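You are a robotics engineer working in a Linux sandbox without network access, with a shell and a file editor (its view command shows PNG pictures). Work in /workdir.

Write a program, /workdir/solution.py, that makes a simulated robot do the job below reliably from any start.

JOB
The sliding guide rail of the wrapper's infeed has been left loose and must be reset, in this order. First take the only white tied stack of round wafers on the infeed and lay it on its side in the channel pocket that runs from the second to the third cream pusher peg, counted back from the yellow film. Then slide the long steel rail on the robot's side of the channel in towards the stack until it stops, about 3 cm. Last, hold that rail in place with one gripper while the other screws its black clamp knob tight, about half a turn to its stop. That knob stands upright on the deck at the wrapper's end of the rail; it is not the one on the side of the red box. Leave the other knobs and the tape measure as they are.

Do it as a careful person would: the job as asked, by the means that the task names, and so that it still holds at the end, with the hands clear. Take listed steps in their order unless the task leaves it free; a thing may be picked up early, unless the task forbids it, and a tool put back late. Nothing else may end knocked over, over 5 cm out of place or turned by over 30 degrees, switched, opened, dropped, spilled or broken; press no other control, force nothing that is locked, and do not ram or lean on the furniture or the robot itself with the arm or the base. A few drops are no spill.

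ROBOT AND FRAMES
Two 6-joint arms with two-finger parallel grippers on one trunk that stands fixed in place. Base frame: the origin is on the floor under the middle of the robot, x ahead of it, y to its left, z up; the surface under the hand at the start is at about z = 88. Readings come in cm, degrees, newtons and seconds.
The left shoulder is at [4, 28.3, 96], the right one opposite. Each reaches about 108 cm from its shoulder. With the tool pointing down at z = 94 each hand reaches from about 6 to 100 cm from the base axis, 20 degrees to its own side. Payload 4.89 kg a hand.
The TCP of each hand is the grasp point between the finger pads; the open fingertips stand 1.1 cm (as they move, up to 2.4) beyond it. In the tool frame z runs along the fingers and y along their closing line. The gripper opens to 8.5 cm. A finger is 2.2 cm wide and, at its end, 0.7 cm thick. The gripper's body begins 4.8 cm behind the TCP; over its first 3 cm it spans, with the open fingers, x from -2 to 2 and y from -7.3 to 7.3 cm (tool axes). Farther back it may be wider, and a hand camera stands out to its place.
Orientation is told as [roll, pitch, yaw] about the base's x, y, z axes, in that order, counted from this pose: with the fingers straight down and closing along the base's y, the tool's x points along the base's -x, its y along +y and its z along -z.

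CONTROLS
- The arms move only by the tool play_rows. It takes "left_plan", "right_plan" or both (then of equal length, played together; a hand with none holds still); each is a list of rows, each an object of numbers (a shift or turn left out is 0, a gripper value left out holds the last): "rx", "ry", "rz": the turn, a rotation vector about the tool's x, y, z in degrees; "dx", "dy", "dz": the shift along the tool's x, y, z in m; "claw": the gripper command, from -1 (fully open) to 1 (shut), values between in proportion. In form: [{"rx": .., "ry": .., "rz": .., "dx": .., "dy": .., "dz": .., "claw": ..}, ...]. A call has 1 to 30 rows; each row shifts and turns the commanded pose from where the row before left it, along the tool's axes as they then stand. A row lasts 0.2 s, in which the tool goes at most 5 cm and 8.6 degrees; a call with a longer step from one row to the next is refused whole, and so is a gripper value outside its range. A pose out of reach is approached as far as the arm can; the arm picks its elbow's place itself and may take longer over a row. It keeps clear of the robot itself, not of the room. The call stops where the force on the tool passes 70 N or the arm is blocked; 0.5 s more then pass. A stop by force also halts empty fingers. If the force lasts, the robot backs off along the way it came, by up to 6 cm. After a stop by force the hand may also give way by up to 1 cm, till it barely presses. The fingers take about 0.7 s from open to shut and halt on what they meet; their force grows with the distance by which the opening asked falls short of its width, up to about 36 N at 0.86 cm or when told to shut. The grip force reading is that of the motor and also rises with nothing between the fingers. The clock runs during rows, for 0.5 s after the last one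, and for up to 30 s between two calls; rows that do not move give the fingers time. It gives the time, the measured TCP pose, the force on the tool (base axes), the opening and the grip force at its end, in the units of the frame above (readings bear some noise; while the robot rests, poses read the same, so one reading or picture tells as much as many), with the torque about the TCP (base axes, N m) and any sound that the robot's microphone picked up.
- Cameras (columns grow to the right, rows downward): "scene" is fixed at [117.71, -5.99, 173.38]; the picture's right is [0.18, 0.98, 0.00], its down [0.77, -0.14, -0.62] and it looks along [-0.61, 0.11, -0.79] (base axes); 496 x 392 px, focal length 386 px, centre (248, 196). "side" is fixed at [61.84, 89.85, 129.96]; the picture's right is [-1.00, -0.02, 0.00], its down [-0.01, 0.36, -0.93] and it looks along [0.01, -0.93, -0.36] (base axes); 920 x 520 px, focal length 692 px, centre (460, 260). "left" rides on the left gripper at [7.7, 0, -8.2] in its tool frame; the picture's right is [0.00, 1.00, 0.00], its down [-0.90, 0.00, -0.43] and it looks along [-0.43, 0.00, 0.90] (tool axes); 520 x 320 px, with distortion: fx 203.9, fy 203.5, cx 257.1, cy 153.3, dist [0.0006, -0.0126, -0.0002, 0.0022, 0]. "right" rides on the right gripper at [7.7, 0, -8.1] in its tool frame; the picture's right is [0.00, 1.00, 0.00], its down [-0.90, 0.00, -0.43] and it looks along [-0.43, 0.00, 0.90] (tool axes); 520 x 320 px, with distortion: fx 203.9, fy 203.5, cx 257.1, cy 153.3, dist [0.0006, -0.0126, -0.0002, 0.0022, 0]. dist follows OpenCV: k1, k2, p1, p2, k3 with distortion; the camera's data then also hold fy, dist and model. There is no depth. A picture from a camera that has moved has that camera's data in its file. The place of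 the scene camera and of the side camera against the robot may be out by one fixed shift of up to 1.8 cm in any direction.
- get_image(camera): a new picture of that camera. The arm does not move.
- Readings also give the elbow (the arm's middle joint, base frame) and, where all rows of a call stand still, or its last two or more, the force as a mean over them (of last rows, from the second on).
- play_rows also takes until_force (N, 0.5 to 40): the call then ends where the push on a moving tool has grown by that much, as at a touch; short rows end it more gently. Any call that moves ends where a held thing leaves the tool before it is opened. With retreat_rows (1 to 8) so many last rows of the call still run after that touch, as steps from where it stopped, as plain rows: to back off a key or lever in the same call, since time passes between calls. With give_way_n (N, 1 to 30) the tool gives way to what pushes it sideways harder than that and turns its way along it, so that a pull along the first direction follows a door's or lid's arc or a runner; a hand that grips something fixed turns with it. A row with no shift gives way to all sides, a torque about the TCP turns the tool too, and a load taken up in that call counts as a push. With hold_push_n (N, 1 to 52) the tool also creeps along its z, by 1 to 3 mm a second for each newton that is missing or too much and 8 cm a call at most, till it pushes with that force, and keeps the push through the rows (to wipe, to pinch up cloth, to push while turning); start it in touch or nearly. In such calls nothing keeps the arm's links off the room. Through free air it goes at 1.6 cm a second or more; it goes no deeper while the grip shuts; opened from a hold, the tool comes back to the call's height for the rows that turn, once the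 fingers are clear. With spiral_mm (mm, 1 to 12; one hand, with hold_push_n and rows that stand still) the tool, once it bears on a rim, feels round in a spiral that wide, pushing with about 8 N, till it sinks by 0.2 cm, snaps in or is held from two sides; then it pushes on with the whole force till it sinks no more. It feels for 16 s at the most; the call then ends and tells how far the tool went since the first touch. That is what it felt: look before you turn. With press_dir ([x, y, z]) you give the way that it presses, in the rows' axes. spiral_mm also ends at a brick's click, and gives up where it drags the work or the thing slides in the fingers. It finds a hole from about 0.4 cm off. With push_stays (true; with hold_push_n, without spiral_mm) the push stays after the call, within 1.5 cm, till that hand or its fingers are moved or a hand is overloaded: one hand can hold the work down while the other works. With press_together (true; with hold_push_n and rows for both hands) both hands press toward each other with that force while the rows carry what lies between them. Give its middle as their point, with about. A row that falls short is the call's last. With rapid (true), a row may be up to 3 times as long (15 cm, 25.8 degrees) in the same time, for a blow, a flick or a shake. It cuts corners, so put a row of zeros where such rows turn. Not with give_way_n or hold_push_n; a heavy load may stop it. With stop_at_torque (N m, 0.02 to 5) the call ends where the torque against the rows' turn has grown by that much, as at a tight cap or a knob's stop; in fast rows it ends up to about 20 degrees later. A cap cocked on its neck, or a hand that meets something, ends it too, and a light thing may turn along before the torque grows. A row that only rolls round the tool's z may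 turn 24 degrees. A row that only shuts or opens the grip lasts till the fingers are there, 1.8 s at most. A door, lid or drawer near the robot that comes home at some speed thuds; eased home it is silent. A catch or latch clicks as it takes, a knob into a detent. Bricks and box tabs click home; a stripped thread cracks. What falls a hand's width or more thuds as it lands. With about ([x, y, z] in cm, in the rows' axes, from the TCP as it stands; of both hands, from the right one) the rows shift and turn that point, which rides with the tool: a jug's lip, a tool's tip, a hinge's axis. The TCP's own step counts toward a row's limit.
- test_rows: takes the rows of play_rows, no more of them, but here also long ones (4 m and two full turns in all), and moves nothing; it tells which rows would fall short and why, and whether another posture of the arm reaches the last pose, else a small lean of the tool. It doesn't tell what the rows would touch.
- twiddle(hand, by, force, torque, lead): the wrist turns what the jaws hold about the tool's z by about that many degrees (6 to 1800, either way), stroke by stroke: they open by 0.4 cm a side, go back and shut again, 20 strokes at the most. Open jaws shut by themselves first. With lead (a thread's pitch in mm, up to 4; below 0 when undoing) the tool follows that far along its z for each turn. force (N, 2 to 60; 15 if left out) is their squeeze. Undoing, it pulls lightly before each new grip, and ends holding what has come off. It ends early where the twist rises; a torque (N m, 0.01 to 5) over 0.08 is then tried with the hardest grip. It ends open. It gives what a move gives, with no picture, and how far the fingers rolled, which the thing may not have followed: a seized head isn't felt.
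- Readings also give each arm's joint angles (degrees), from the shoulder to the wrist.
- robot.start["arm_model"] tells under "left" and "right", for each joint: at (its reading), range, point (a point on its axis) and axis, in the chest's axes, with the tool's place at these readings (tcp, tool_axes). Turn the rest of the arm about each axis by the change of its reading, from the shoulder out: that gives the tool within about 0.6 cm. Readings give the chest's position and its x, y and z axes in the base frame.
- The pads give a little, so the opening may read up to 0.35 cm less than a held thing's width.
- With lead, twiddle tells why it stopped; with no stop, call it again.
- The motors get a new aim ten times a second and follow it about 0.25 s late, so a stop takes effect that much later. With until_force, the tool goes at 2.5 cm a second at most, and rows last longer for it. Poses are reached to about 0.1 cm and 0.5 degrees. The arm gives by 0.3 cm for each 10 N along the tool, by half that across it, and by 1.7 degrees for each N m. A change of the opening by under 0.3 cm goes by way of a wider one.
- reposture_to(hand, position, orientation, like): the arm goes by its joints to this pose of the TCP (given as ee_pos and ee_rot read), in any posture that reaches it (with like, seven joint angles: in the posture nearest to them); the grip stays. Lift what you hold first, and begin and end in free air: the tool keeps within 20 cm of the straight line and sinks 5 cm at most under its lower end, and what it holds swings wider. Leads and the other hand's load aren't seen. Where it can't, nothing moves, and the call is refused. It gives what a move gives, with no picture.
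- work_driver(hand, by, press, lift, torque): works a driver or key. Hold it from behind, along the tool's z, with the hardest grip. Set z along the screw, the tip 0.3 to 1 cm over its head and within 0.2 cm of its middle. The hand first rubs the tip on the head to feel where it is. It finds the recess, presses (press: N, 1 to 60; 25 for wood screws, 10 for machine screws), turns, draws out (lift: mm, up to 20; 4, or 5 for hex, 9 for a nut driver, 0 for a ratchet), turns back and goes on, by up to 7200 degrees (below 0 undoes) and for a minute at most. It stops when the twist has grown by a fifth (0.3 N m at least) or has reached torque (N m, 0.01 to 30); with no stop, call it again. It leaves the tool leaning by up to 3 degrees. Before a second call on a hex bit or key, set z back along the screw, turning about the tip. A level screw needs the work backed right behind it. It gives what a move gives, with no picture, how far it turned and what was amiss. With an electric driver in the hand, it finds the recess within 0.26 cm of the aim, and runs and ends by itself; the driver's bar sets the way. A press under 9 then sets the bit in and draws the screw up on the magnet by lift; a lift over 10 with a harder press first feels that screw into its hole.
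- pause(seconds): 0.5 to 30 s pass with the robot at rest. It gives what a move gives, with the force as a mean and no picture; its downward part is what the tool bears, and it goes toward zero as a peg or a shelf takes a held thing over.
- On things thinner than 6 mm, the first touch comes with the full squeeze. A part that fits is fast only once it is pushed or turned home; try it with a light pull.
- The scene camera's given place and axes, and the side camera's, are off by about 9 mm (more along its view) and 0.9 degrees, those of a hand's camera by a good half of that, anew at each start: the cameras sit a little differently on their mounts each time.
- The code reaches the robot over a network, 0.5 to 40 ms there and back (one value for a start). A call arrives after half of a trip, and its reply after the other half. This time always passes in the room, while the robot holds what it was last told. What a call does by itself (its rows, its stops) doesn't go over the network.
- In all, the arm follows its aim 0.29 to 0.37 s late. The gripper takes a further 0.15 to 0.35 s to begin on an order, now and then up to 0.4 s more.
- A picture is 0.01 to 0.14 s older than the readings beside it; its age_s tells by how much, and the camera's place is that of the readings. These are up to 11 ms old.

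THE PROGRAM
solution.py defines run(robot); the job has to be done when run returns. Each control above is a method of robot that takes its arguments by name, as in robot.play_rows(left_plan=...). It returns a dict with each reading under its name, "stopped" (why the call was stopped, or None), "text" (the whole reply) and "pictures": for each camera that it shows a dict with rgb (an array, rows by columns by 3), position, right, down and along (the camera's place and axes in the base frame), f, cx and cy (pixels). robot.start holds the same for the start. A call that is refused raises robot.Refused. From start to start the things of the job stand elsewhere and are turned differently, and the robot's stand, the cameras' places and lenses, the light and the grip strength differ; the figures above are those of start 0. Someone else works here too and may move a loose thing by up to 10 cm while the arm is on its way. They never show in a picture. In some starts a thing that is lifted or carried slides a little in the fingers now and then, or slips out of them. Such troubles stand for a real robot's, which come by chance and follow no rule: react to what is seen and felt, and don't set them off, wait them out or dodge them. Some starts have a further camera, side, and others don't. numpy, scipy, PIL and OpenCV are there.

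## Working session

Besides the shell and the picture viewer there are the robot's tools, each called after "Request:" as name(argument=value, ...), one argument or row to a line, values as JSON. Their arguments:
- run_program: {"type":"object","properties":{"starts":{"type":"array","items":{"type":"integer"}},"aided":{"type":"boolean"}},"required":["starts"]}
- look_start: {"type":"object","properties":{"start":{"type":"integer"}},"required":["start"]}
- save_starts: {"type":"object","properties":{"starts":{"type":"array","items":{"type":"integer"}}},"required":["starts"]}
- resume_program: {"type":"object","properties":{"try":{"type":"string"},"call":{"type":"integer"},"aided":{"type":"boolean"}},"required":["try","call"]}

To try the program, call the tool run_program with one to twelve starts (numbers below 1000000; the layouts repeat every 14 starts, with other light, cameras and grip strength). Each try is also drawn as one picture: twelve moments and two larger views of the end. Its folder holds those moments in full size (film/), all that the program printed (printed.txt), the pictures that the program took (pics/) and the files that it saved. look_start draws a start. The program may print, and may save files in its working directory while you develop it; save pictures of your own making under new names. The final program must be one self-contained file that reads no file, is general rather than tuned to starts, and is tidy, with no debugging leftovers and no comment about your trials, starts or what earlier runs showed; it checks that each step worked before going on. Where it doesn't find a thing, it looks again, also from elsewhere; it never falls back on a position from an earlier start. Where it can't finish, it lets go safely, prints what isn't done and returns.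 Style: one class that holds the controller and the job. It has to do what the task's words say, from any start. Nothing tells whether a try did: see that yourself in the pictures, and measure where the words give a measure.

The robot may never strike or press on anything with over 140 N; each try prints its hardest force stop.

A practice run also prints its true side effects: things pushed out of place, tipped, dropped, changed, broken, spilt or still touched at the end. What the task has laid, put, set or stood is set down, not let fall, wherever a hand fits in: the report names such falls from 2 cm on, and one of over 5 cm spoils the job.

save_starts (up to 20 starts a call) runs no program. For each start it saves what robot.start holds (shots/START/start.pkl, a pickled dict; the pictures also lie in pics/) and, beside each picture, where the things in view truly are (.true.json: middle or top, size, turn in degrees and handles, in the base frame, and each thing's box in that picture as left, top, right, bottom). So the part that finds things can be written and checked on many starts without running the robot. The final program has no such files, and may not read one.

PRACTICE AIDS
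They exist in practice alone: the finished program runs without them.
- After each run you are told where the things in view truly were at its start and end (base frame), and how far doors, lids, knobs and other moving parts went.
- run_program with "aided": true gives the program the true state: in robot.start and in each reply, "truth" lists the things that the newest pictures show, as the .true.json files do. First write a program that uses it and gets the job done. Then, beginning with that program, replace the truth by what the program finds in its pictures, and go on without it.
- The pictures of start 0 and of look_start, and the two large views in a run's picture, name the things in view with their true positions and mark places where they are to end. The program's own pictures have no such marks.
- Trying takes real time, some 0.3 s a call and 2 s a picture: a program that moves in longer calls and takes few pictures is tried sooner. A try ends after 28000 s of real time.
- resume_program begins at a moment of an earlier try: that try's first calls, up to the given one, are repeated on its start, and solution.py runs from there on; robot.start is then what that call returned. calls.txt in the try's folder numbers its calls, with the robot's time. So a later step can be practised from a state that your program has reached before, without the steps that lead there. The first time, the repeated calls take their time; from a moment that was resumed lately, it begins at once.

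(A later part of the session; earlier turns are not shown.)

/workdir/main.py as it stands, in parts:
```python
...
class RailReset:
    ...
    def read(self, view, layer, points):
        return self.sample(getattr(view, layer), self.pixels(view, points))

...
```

```bash
cd /workdir && sed -n 330,620p main.py
```

```text
    def align_with_slot(self, views, xs, angles):
        """Lays the deck frame on the dark chain slot; tells whether it was seen."""
        best = -np.inf, None, None
        for angle in angles:
            turn = Rotation.from_euler('z', angle, degrees=True).as_matrix()
            points = grid(xs, steps(-45, 55, 1.0), [0.0])[:, :, 0] @ turn.T
            level = np.hstack([self.read(view, 'level', points) for view in views])
            darker = np.minimum(level[:-24], level[24:] + 0.2) - level[6:-18]
            score = np.nan_to_num(seen_mean(darker.clip(-0.2, 0.9), 1, 0.15))
            if score.max() > best[0]:
                edge = np.nan_to_num(seen_mean(np.diff(level[score.argmax():][:8], axis=0), 1))
                weight = np.maximum(0.5 * edge.min() - edge, 0) + 1e-9
                near_edge = xs[score.argmax()] + 0.05 + 0.1 * weight @ np.arange(7) / weight.sum()
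                best = score.max(), turn @ ACROSS * (near_edge + SLOT_HALF), turn
        if best[0] < 0.4:
            return False
        self.origin, self.axes = self.to_base(best[1]), self.axes @ best[2]
        return True

    def film_mouth(self, views):
        """Where along the channel the yellow film comes down to it, or None; its mirror images lie lower."""
        points = grid([0.0], steps(-110, 20, 1.0), steps(5, 12, 0.5))[0]
        shares = []
        for view in views:
            red, green, blue = np.moveaxis(view.rgb, 2, 0)
            yellow = (red > 50) & (blue < 0.45 * red) & (green > 0.55 * red) & (green < 1.03 * red)
            shares.append(np.nan_to_num(self.sample(yellow.astype(np.float32), self.pixels(view, points))).mean(axis=1))
        covered = np.convolve(np.max(shares, axis=0), np.ones(3) / 3, 'same') > 0.25
        return points[covered, 0, 1].max() if covered.any() else None

    def peg_score(self, views, feet):
        body = feet[..., None, :] + np.linspace(0.25, 1, 6)[:, None] * UP * PEG_HEIGHT
        top = body[..., -1:, :]
        scores = []
        for view in views:
            side = 0.95 * unit(np.cross(UP, feet - self.eye(view)))[..., None, :]
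            middle, one, other = (self.read(view, 'cream', body + k * side) for k in (0, 1, -1))
            tint = ((middle - np.maximum(one, other)) / 0.06).clip(-1, 1)
            inner = self.read(view, 'level', top + grid([-0.25, 0.25], [-0.15, 0.15], [0]).reshape(-1, 3))
            outer = self.read(view, 'level', top + [[0.9, 0, 0], [0, 0.7, 0], [0, -0.7, 0], [-0.9, 0, 0]])
            shine = ((inner.mean(axis=-1, keepdims=True) - outer) / 0.4).clip(-1, 1)
            scores.append(0.6 * tint.mean(axis=-1) + 0.4 * shine.mean(axis=-1))
        return seen_mean(np.array(scores), 0)

    def find_pegs(self, views):
        """The evenly spaced pegs, counted back from the film; None unless the first and enough others show."""
        ys = steps(self.film + 2, self.film + 130, 0.1)
        score = np.nan_to_num(self.peg_score(views, ys[:, None] * ALONG))
        trials = grid(steps(0, 1, 0.004), steps(15, 30, 0.02)).reshape(-1, 2)
        chains = ys[0] + (trials[:, :1] + np.arange(8)) * trials[:, 1:]
        pegs = chains[np.interp(chains[:, :5], ys, score).sum(axis=1).argmax()]
        seen = np.interp(pegs[:5], ys, score) > 0.2
        return pegs if seen[:3].all() or (seen[0] and seen.sum() >= 4) else None

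    def find_rail_edge(self, views):
        """x of the sliding rail's inner face, from the bright lines of its two bevels, or None."""
        xs = steps(-16.5, -3.4, 0.05)
        points = grid(xs, steps(self.pegs[1] - 10, self.pegs[3], 0.5), [RAIL_HEIGHT])[:, :, 0]
        level = np.hstack([self.read(view, 'level', points) for view in views])
        brighter = [seen_mean((level[7:-7] - beside).clip(-0.1, 0.1), 1) for beside in (level[:-14], level[14:])]
        ridge = np.convolve(np.nan_to_num(np.minimum(*brighter)).clip(0), np.hanning(11) / 5, 'same')
        apart = round((RAIL_WIDTH - 2 * RAIL_BEVEL) / 0.05)
        score = np.sqrt(ridge[apart:] * ridge[:-apart])
        return xs[7 + apart + score.argmax()] + RAIL_BEVEL if score.max() > 0.006 else None

    def knob_score(self, view, trials):
        """How well an upright star knob at each x, y and turn fits the view."""
        around = np.linspace(0, 2 * np.pi, 6 * KNOB_LOBES, endpoint=False)
        radius = KNOB_RADIUS + LOBE_DEPTH * np.cos(KNOB_LOBES * around)
        normal = around + np.arctan2(LOBE_DEPTH * KNOB_LOBES * np.sin(KNOB_LOBES * around), radius)
        centre = (trials * [1, 1, 0] + KNOB_HEIGHT * UP)[:, None]

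        def ray(angles):
            angles = angles + np.radians(trials[:, 2:])
            return np.stack([np.cos(angles), np.sin(angles), np.zeros_like(angles)], -1)

        rim, out = centre + radius[:, None] * ray(around), 0.14 * ray(normal)
        edge = self.read(view, 'level', rim + out) - self.read(view, 'level', rim - out)
        face = self.read(view, 'level', centre + np.resize([0.5, 1.25, 1.25], len(around))[:, None] * ray(around))
        rough = np.minimum(abs(face - face.mean(axis=-1, keepdims=True)) / 0.3, 1)
        return np.tanh(edge / 0.25).mean(axis=-1) - rough.mean(axis=-1)

    def knob_in(self, view, xs, ys):
        trials = grid(xs, ys, np.arange(4) * 90 / KNOB_LOBES).reshape(-1, 3)
        fits = [self.climb(lambda near: self.knob_score(view, near), start, [0.3, 0.3, 12])
                for start in self.peaks(trials, self.knob_score(view, trials), 4, 1.0)]
        return max(fits, key=lambda fit: fit[1])

    def knob_from_above(self, knob):
        """x, y and the lobes' angle of the knob in a close view from above its supposed place, or None."""
        view, = self.look({'right': (np.array([knob[0] + 3, knob[1], 12]), tool_axes())})
        (x, y, _), score = self.knob_in(view, knob[0] + steps(-1, 1, 0.2), knob[1] + steps(-1, 1, 0.2))
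        around = np.radians(np.arange(0, 360, 2))
        rim = [x, y, KNOB_HEIGHT] + KNOB_RADIUS * np.c_[np.cos(around), np.sin(around), 0 * around]
        lobes = -self.read(view, 'level', rim) @ np.exp(1j * KNOB_LOBES * around)
        return np.array([x, y, np.angle(lobes, deg=True) / KNOB_LOBES]) if score > 0.12 else None

    def find_knob(self):
        """The clamp knob that stands on the deck behind the rail's end."""
        x = self.rail_edge - RAIL_WIDTH - 3.5
        for dx, dy in ((3, 14), (6, 10), (0, 18), (3, 30)):
            view, = self.look({'right': (np.array([x + dx, self.pegs[0] + dy, 15]), tool_axes())})
            knob, score = self.knob_in(view, steps(x - 2.5, x + 2, 0.2), steps(self.pegs[0] + 2, self.pegs[1] + 8, 0.2))
            knob = self.knob_from_above(knob) if score > 0 else None
            if knob is not None:
                return knob
        raise RuntimeError('the clamp knob was not found')

    def stack_score(self, views, stacks):
        """How well each stack fits the views: ribs across its axis, edges round it, a plain upper end."""
        yaw, pitch = np.radians(stacks[:, 3:]).T
        axis = np.stack([np.cos(yaw) * np.cos(pitch), np.sin(yaw) * np.cos(pitch), -np.sin(pitch)], -1)[:, None, None]
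        centre = stacks[:, None, None, :3]
        along = np.linspace(-0.9, 0.9, 11)[:, None, None] * STACK_HALF * axis
        both, sweep = np.array([[-1], [1]]), np.radians(np.linspace(-57, 57, 7))[:, None]
        ends, circle = both[:, None] * axis, np.radians(np.arange(0, 360, 20))[:, None]
        upper_end = centre + STACK_HALF * axis * np.sign(axis[..., 2:])

        def stripes(view, points, direction):
            """How clearly the picture is striped along the lines that the points form in that direction."""
            pixels = self.pixels(view, points)
            tangent = unit(np.gradient(pixels, axis=direction)) @ [1, -1j]
            return -seen_mean((self.sample(view.ribs, pixels) * tangent ** 2).real, (1, 2))

        def contrast(view, points, out):
            step = self.read(view, 'level', points - 0.2 * out) - self.read(view, 'level', points + 0.2 * out)
            return np.tanh(step / 0.2)

        scores = []
        for view in views:
            sight = self.eye(view) - centre
            side = unit(np.cross(axis, sight))
            front = np.cross(side, axis)
            arc = centre + STACK_RADIUS * (np.cos(sweep) * front + np.sin(sweep) * side)
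            graze = np.minimum(STACK_RADIUS / (sight * front).sum(axis=-1, keepdims=True), 1)
            out = graze * front + np.sqrt(1 - graze ** 2) * both * side
            flanks = centre + along + STACK_RADIUS * out
            body = (0.4 * seen_mean(self.read(view, 'wafer', arc + along), (1, 2), 0.7)
                    + 0.4 * stripes(view, arc + along, 2))
            edges = (0.3 * stripes(view, flanks, 1) + 0.3 * stripes(view, flanks + 0.3 * out, 1)
                     + 0.2 * seen_mean(abs(seen_mean(contrast(view, flanks, out), 1)), 1)
                     + 0.15 * seen_mean(contrast(view, arc + STACK_HALF * ends, ends), (1, 2)))
            spokes = np.cos(circle) * front + np.sin(circle) * side
            face = self.read(view, 'level', upper_end + np.array([1.6, 2.9])[:, None, None] * spokes)
            rough = abs(face - seen_mean(face, (1, 2))[:, None, None]).clip(0, 0.2)
            face = (1.3 * seen_mean(contrast(view, upper_end + STACK_RADIUS * spokes, 1.7 * spokes), (1, 2), 0.6)
                    - 2.5 * seen_mean(rough, (1, 2)))
            share = (axis[..., 2] * (unit(self.eye(view) - upper_end) * axis).sum(axis=-1)).clip(0)[:, 0, 0]
            scores.append((1 - share) * (body + edges * (body / 0.25).clip(0, 1)) + share * np.nan_to_num(face))
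        return seen_mean(np.array(scores), 0)

    def fit_stack(self, views, guess):
        """The stack near the guess and its score; one that lies flat or stands upright keeps doing so."""
        flat, upright = guess[2] == STACK_RADIUS, guess[4] == UPRIGHT
        spans = [0.8, 0.8, 1, 0, 0] if upright else [0.8, 0.8, 0, 8, 0] if flat else [0.8, 0.8, 1, 8, 12]
        return self.climb(lambda stacks: self.stack_score(views, stacks), guess, spans)

    def ribbed_spots(self, views):
        """The two places on the infeed that look most like wafers."""
        spots = grid(steps(-30, 12, 1.0), self.pegs[1] + steps(-PAST_PEG, 115, 1.0), [6.5]).reshape(-1, 3)
        patch = spots[:, None] + grid(steps(-2, 2, 1.0), steps(-2, 2, 1.0), [0]).reshape(-1, 3)
        texture = seen_mean(np.array([seen_mean(self.read(view, 'wafer', patch), 1, 0.7) for view in views]), 0)
        return self.peaks(spots, texture, 2, 5.0)

    def stack_in(self, views, spots):
        """The likeliest stack near the spots or upright in the channel, and its score; flat if in doubt."""
        def best_of(trials):
            trials = np.reshape(trials, (-1, 5))
            return self.fit_stack(views, trials[np.nan_to_num(self.stack_score(views, trials)).argmax()])

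        def lying(height, pitches):
            return [grid(x + steps(-2.8, 2.8, 0.7), y + steps(-3, 3, 1.0), [height], steps(-90, 78, 12), pitches)
                    for x, y, *_ in spots]

        flat = best_of(lying(STACK_RADIUS, [0]))
        ys = self.eye(views[0])[1] + steps(-20, 20, 0.5)
        others = (best_of(grid(steps(-3.5, 0.5, 0.5), ys, [STACK_HALF - 0.7], [0], [UPRIGHT])),
                  best_of(lying(STACK_RADIUS + 1.5, [-22, 22])), best_of(lying(STACK_RADIUS + RAIL_HEIGHT, [0])))
        clearly = [(stack, score) for stack, score in others
                   if score > flat[1] + 0.05 and (stack[2] > STACK_RADIUS + 0.7 or stack[4] == UPRIGHT)]
        return max([flat, *clearly], key=lambda fit: fit[1])

    def hand_over(self, y, stand_in=False):
        """The hand that serves the channel at y, or else its stand-in; the other is taken out of its way."""
        hand, other = HANDS if (self.to_base(y * ALONG)[1] > 0) != stand_in else HANDS[::-1]
        self.move({other: self.parked(other)})
        return hand

    def look_down(self, x, y, stations, stand_in):
        """Views from the stations over a place; a stand-in leans over from its own side, its camera on top."""
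        y = np.clip(y, self.pegs[1], self.pegs[4 if stand_in else -1])
        hand, tool = self.hand_over(y, stand_in), tool_axes()
        if stand_in:
            side = 1 if hand == 'left' else -1
            x, y, tool = x - 3, y + 6 * side, tool_axes(pitch=45, yaw=135 * side)
        self.move({hand: (np.array([x, y, LOOK_Z]), tool)})
        return [self.look({hand: (np.array([x, y + offset, z]), tool)})[0] for offset, z in stations]

    def stack_near(self, x, y, stand_in):
        """The stack and close views of it if it shows from over this place and lies clear of the film, or None."""
        views = self.look_down(x, y, HIGH_VIEW, stand_in)
        stack, score = self.stack_in(views, self.ribbed_spots(views))
        for least in (STACK_SEEN / 2, STACK_SEEN):
            if score < least or stack[1] < self.pegs[1] - PAST_PEG:
                break
            guess = stack
            views = self.look_down(min(guess[0] - 1, LOOK_X + 4), guess[1], CLOSE_VIEWS, stand_in)
            stack, score = self.stack_in(views, [guess])
            if score > STACK_SEEN and np.linalg.norm(stack[:2] - guess[:2]) < 2.5:
                return stack, views
        return None

    def find_stack(self, near):
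        """The stack and close views of it; the search begins at the given y and tries both hands' cameras."""
        gaps = self.pegs[1:6] + 10
        for x, ys, stand_in in ((LOOK_X, [near], False), (LOOK_X, [near], True), (LOOK_X, gaps, False),
                                (LOOK_X, gaps[:3], True), (LOOK_X - 14, gaps, False)):
            for y in ys:
                found = self.stack_near(x, y, stand_in)
                if found:
                    return found
        raise RuntimeError('the wafer stack was not found')

    def find_channel(self):
        for hand in HANDS:
            self.add_view(hand, self.robot.start['pictures'][hand])
        for x in (58, 72, 82, 64):
            views = self.look({'left': (np.array([x, 32, 28]), tool_axes()),
                               'right': (np.array([x, -8, 28]), tool_axes())})
            if len(self.views) > 2 * len(HANDS):
                for hand in HANDS:
                    self.calibrate(hand)
                if self.align_with_slot([self.add_layers(view) for view in views],
                                        steps(x - 14, x + 20, 0.1), steps(-10, 10, 1)):
                    return
        raise RuntimeError('the channel was not found')

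    def find_film(self):
        views = []
        for x, y, yaw in ((-20, -14, -45), (-14, -14, -65), (-26, -18, -30), (-8, -8, -80)):
            views += self.look({'right': (np.array([x, y, 28]), tool_axes(pitch=-25, yaw=yaw))})
            self.film = self.film_mouth(views)
            if self.film is not None and len(views) > 1:
                return
        raise RuntimeError('the film was not found')

    def overviews(self):
        """Yields views of the channel from above, each time with more from other places."""
        views = []
        for x, shift in ((LOOK_X, 0), (LOOK_X + 3, 6), (LOOK_X - 3, -5)):
            for y in (self.film + 46 + shift, self.film + 26 + shift):
                views += self.look({'left': self.overhead(y + 45, x), 'right': self.overhead(y, x)})
            yield views

    def survey(self):
        """Finds the channel, the film, the pegs and the rail; returns about where along them the stack lies."""
        self.find_channel()
        self.find_film()
        for views in self.overviews():
            for hand in HANDS:
                self.calibrate(hand)
            if self.align_with_slot(views, steps(-3, 4, 0.1), steps(-1, 1, 0.1)):
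                self.pegs = self.find_pegs(views)
                self.rail_edge = None if self.pegs is None else self.find_rail_edge(views)
                if self.rail_edge is not None:
                    self.pocket = self.pegs[1:3].mean()
                    return self.ribbed_spots(views)[0][1]
        raise RuntimeError('the pegs and the rail were not found')

    # ---------------------------------------------------------------- the stack

    @staticmethod
    def finger_points(opening):
        """Points on the tips and backs of both fingers, in the tool's axes."""
        heights = np.r_[steps(0, 1.5, 0.25), steps(2, 4.5, 0.3125)]
        thickness = np.r_[0, 0.35, np.interp(heights, *FINGER_PROFILE)]
        depths = np.interp(opening, *TIP_REACH) - np.r_[0, 0, heights]
        return np.array([(x, side * (opening / 2 + y), z) for side in (1, -1) for x in (-1.1, 0, 1.1)
                         for y, z in zip(thickness, depths)])

    def clearance(self, points):
        """Signed distance of each point from the rails and the nearest peg."""
        peg = self.pegs[abs(self.pegs - points[..., 1].mean()).argmin()]
        boxes = [((x, peg, 0), (RAIL_WIDTH / 2, 100, RAIL_HEIGHT))
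                 for x in (self.rail_edge - RAIL_WIDTH / 2, FAR_WALL + RAIL_WIDTH / 2)]
        boxes.append(((0, peg, 0), (*PEG_HALF, PEG_HEIGHT)))
        gaps = [abs(points - centre) - half for centre, half in boxes]
        return np.min([np.linalg.norm(gap.clip(0), axis=-1) + gap.max(axis=-1).clip(max=0) for gap in gaps], axis=0)

    @staticmethod
    def skew(stack):
```

```bash
cd /workdir && sed -n 620,900p main.py
```

```text
    def skew(stack):
        """By how much the stack is steeper than the hand will follow."""
        return stack[4] - np.clip(stack[4], -MOST_PITCH, MOST_PITCH)

    def grasps(self, stack):
        """Places, tool axes and openings that get round the stack clear of the rails and pegs, the best first.

        The fingers close across the stack's axis; a steep stack is taken askew, near its upper end.
        """
        lying = Rotation.from_euler('yz', stack[[4, 3]], degrees=True).as_matrix()
        skew = self.skew(stack)
        trials = grid(steps(-2, 2, 1.0), steps(-0.3, 0.3, 0.1), steps(0.4, 1.2, 0.1)).reshape(-1, 3)
        along, aside, depth = trials.T
        on_axis = stack[:3] + np.outer(along - 2.3 * np.sin(np.radians(skew)), lying[:, 0])
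        offsets = trials * [0, 1, 1] - np.interp(2 * STACK_RADIUS, *TIP_REACH) * UP
        found = []
        for lean in steps(-27, 27, 3):
            tool = lying @ Rotation.from_euler('x', lean, degrees=True).as_matrix() @ tool_axes(pitch=-skew)
            places, best = on_axis + offsets @ tool.T, (-np.inf,)
            for opening in (FULL_OPENING, 8.2, 7.9):
                fingers = np.vstack([self.finger_points(opening), self.finger_points(2 * STACK_RADIUS)])
                room = self.clearance(places[:, None] + fingers @ tool.T).min(axis=1)
                slack = opening / 2 - STACK_RADIUS - abs(aside)
                merit = (4 * np.minimum(room, 0.22) + 1.5 * np.minimum(room, 0.35) + 0.3 * np.minimum(room, 0.8)
                         + 2 * np.minimum(slack, 0.2) + slack + 1.5 * np.minimum(depth, 0.7) + 0.5 * depth
                         - 0.04 * abs(along) - 0.002 * abs(lean) + 0.4 * min(tool[0, 2], 0.2))
                index = merit.argmax()
                if merit[index] > best[0]:
                    best = merit[index], room[index], (places[index], tool, opening)
            found.append(best)
        return [grasp for _, room, grasp in sorted(found, key=lambda best: -best[0]) if room > -0.1]

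    def plan_grasp(self, hand, stack):
        """The best grasp that the hand can come straight in to, or None."""
        for place, tool, opening in self.grasps(stack):
            if all(self.reachable(hand, (place - back * tool[:, 2], tool)) for back in (8.5, 0)):
                return place, tool, opening
        return None

    def pick_stack(self, hand, stack, views):
        """Grips the stack; returns it as last seen, or None if it has to be found anew."""
        grasp = self.plan_grasp(hand, stack)
        if grasp and views[0].hand == hand:
            place, tool, _ = grasp
            closer, = self.look({hand: (place - 8.5 * tool[:, 2], tool)})
            again, score = self.fit_stack([closer], stack)
            moved = np.linalg.norm(np.cross(unit(stack[:3] - self.eye(closer)), again[:3] - stack[:3]))
            least = STACK_SEEN * self.stack_score(views, stack[None])[0]
            if score < least or moved > 1.2 or abs(again[3] - stack[3]) > 12:
                return None
            stack = self.fit_stack([*views, closer, closer], stack)[0]
            grasp = self.plan_grasp(hand, stack)
        if grasp:
            place, tool, opening = grasp
            self.grip(hand, opening)
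            self.move({hand: (place - 7 * tool[:, 2], tool)}, 1.0)
            if self.approach(hand, (place, tool)):
                self.grip(hand, 0)
                if self.holds_stack(hand):
                    return stack
            self.release(hand, opening)
        if self.rail_edge < stack[0] < FAR_WALL:
            self.nudge(hand, stack)
        return None

    def nudge(self, hand, stack):
        """Pushes the stack to where the fingers have more room: away from a peg, or from the rail to the slot."""
        off_peg = stack[1] - self.pegs[abs(self.pegs - stack[1]).argmin()]
        if abs(off_peg) < STACK_HALF + 0.7:
            way, behind, distance = np.copysign(ALONG, off_peg), STACK_HALF + 3.3, STACK_HALF + 2.5 - abs(off_peg)
        elif stack[0] < -0.8 and abs(stack[3]) > 65:
            way, behind, distance = ACROSS, STACK_RADIUS + 1.1, -stack[0]
        else:
            return
        touch, tool = np.r_[stack[:2], RAIL_HEIGHT + 2.7] - behind * way, tool_axes(pitch=-15 * abs(way[1]))
        self.move({hand: (touch - 2.5 * way - 8 * tool[:, 2], tool)})
        self.grip(hand, STACK_HALF)
        if self.feel(hand, (touch - 2.5 * way, tool)) < 0.5:
            self.feel(hand, (touch + distance * way, tool), 2 * TOUCH_FORCE)
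            self.shift(hand, -way)
        self.draw_back(hand)

    def path_to_pocket(self, hand, stack, middle):
        """Places of the held stack, tool axes and strides that take it low along the channel to the pocket."""
        x, y, z = stack[:3]
        side = 1 if stack[3] > 0 else -1
        picked, tool = self.pose(hand)[1], tool_axes(-side * LAY_LEAN, 0, side * 90)
        nearer = 1 if hand == 'left' else -1
        spots = [self.pocket + nearer * offset for offset in (0, 1, 2, 3, self.pegs[1] - self.pegs[0] - 3.5)]
        goal = next((spot for spot in spots
                     if self.reachable(hand, ([LAY_X + 1, spot, CARRY_Z] - tool @ middle, tool))), spots[-1])
        lifted = CARRY_Z if self.rail_edge < x < FAR_WALL and z < STACK_RADIUS + 2 else CARRY_Z + 1.5
        return (((x, y, lifted), picked, 1.0), ((LANE_X, y, lifted), tool, 1.0),
                ((LANE_X, goal, CARRY_Z), tool, 2.0), ((LAY_X, goal, CARRY_Z), tool, 1.0))

    def path_to_level(self, hand, stack):
        """The same for a stack that stood or leant: it is turned onto its side between the nearest pegs.

        Over the pocket the wrist leans only a little towards the film, which overhangs the channel.
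        """
        side = 1 if (hand == 'left' if stack[4] == UPRIGHT else stack[3] > 0) else -1
        gaps = (self.pegs[1:-1] + self.pegs[2:]) / 2
        y = gaps[abs(gaps - stack[1]).argmin()]
        y, most_lean = (y + 3, 32) if side < 0 and y < self.pegs[2] else (y, 50)
        picked = self.pose(hand)[1]
        level = tool_axes(-side * 8, np.clip(-self.skew(stack), -25, most_lean), side * 90)
        free = (self.rail_edge + FAR_WALL) / 2 + 0.3, y, stack[2] + 3
        return (stack[:3] + 3 * UP, picked, 1.0), (free, picked, 1.0), (free, level, 1.0)

    def carry_stack(self, hand, stack):
        """Carries the held stack while it stays in the fingers and meets nothing; tells whether it can be laid."""
        place, tool = self.pose(hand)
        middle = (stack[:3] - place) @ tool * [1, 0, 1]
        steep = abs(self.skew(stack)) > 8
        path = self.path_to_level(hand, stack) if steep else self.path_to_pocket(hand, stack, middle)
        for point, axes, stride in path:
            if not (self.move({hand: (point - axes @ middle, axes)}, stride) and self.holds_stack(hand)):
                return False
        return not steep

    def set_down(self):
        """Lowers the stack till it touches and lets go; tells whether it was held till then."""
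        hand, self.carrier = self.carrier, None
        if self.holds_stack(hand):
            place, tool = self.pose(hand)
            self.feel(hand, (place * [1, 1, 0] + 3 * UP, tool))
        held = self.holds_stack(hand)
        if held:
            self.release(hand, min(self.opening(hand) + 0.75, FULL_OPENING))
        else:
            self.shift(hand, 4 * UP, 1.0)
            self.release(hand)
        return held

    def in_pocket(self, stack):
        room = (self.pegs[2] - self.pegs[1]) / 2 - STACK_HALF - 1.2
        return (abs(stack[1] - self.pocket) < room and -1.5 < stack[0] < 1 and stack[2] < STACK_RADIUS + 0.5
                and abs(half_turn(stack[3] - 90)) < 5 and abs(stack[4]) < 5)

    def lay_stack(self, near, redo=False):
        """Lays the stack in the pocket till pictures show it there; one that fell or tipped in is laid anew."""
        for _ in range(16):
            stack, views = self.find_stack(near)
            if self.in_pocket(stack) and not redo:
                return
            hand, redo = self.hand_over(stack[1]), False
            stack = self.pick_stack(hand, stack, views)
            if stack is not None:
                self.carrier = hand
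                carried = self.carry_stack(hand, stack)
                redo = not (self.set_down() and carried)
            place = self.pose(hand)[0]
            self.shift(hand, (LOOK_Z - place[2]) * UP)
            near = place[1]
        raise RuntimeError('the stack could not be laid in the pocket')

    # ---------------------------------------------------------------- the rail and the knob

    def grip_rail(self):
        """Grips the rail from above with the left hand, beside the pocket and between two pegs."""
        self.move({'right': self.parked('right')})
        tool = tool_axes(yaw=90)
        for offset in (6, 11, 16):
            place = np.array([self.rail_edge - RAIL_WIDTH / 2, self.pegs[2] + offset, RAIL_HEIGHT - 0.3])
            self.move({'left': (place + 12 * UP, tool)})
            self.move({'left': (place + 6 * UP, tool)})
            if self.approach('left', (place, tool)):
                self.grip('left', 0)
                if self.holds('left', RAIL_WIDTH):
                    return
            self.release('left')
        raise RuntimeError('the rail could not be gripped')

    def push_rail(self):
        """Pushes the gripped rail in; tells whether it went its whole way and came to a stop."""
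        self.settle('left')
        place, tool = self.pose('left')
        for force in RAIL_FORCES:
            short = self.feel('left', (place + (RAIL_TRAVEL + OVERRUN) * ACROSS, tool), force)
            if 0.2 < short < OVERRUN + 0.15:
                return self.holds('left', RAIL_WIDTH)
        return False

    def slide_rail(self):
        """Slides the rail in and keeps it there; if it stops early, it is drawn back and the stack laid anew."""
        for attempt in range(3):
            if attempt:
                self.lay_stack(self.pocket, redo=True)
            self.grip_rail()
            place, tool = self.pose('left')
            if self.push_rail():
                self.shift('left', 0.2 * ACROSS)
                return
            self.feel('left', (place - OVERRUN * ACROSS, tool), RAIL_FORCES[0])
            self.release('left')
        raise RuntimeError('the rail did not come to its stop')

    def twist(self, angle):
        """Turns the gripped knob clockwise till it stiffens, then on by a lobe with one pad pressed behind it."""
        row = [{'rz': 7.0}]
        self.robot.play_rows(right_plan=row * round(angle / 7), stop_at_torque=STIFF_TORQUE)
        self.robot.play_rows(right_plan=[{'dy': KNOB_BITE / 100}])
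        self.state = self.robot.play_rows(right_plan=row * round(360 / KNOB_LOBES / 7 + 1), about=[0, -KNOB_BITE, 0],
                                          stop_at_torque=MOST_TORQUE)

    def stroke(self, knob, angle):
        """Grips the knob, turns it by up to the angle and lets go; tells whether it had hold."""
        place, tool = np.array([*knob[:2], KNOB_HEIGHT + 0.4]), tool_axes(yaw=angle / 2)
        self.move({'right': (place + 6 * UP, tool)})
        self.grip('right', KNOB_OPENING)
        held = self.approach('right', (place, tool))
        if held:
            self.grip('right', 0)
            held = self.holds('right', 2 * (KNOB_RADIUS + LOBE_DEPTH))
        if held:
            self.twist(angle)
        self.grip('right', KNOB_OPENING)
        self.settle('right')
        self.draw_back('right')
        return held

    def tighten_knob(self, knob):
        """Screws the knob down until a picture shows that a further stroke does not move its lobes on."""
        pitch = 360 / KNOB_LOBES
        for count, angle in enumerate((180, 90, 90, 90, 90, 90)):
            if not self.holds('left', RAIL_WIDTH):
                raise RuntimeError('the rail is no longer held')
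            held = self.stroke(knob, angle)
            seen = self.knob_from_above(knob)
            if seen is not None:
                advance = (knob[2] - seen[2] + pitch / 2) % pitch - pitch / 2
                knob = seen
                if held and count > 0 and abs(advance) < 2.5:
                    return
        raise RuntimeError('the knob was not seen to come to its stop')

    def let_go(self):
        """Frees both hands and takes them clear of the machine."""
        if self.carrier:
            self.set_down()
        for hand in HANDS:
            if self.pose(hand)[0][2] < 10:
                self.release(hand)
        if self.pegs is not None:
            self.move({hand: self.parked(hand) for hand in HANDS})

    def inspect(self):
        """The steps that a last look does not show to have held."""
        edges = map(self.find_rail_edge, self.overviews())
        slid = any(edge is not None and edge > self.rail_edge + RAIL_TRAVEL - 0.6 for edge in edges)
        laid = self.in_pocket(self.find_stack(self.pocket)[0])
        return [step for step, seen in zip(JOB, (laid, slid)) if not seen]

    def run(self):
        to_do = list(JOB)
        try:
            near = self.survey()
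            knob = self.find_knob()
            self.lay_stack(near)
            to_do.pop(0)
            self.slide_rail()
            to_do.pop(0)
            self.tighten_knob(knob)
            to_do.pop(0)
            self.release('left')
            to_do = self.inspect()
        except (RuntimeError, self.robot.Refused) as trouble:
            print('Stopped: %s.' % trouble)
        try:
            self.let_go()
        except self.robot.Refused as trouble:
            print('Stopped: %s.' % trouble)
            to_do.append('taking the hands clear')
        print('Not done: %s.' % ', '.join(to_do) if to_do else 'Done.')


def run(robot):
    RailReset(robot).run()
```

```bash
cd /workdir && cp main.py solution.py && cp main.py dev/main_035.py && awk 'length>120' solution.py | wc -l && python -c "import ast;ast.parse(open('solution.py').read())"
```

```text
0
```

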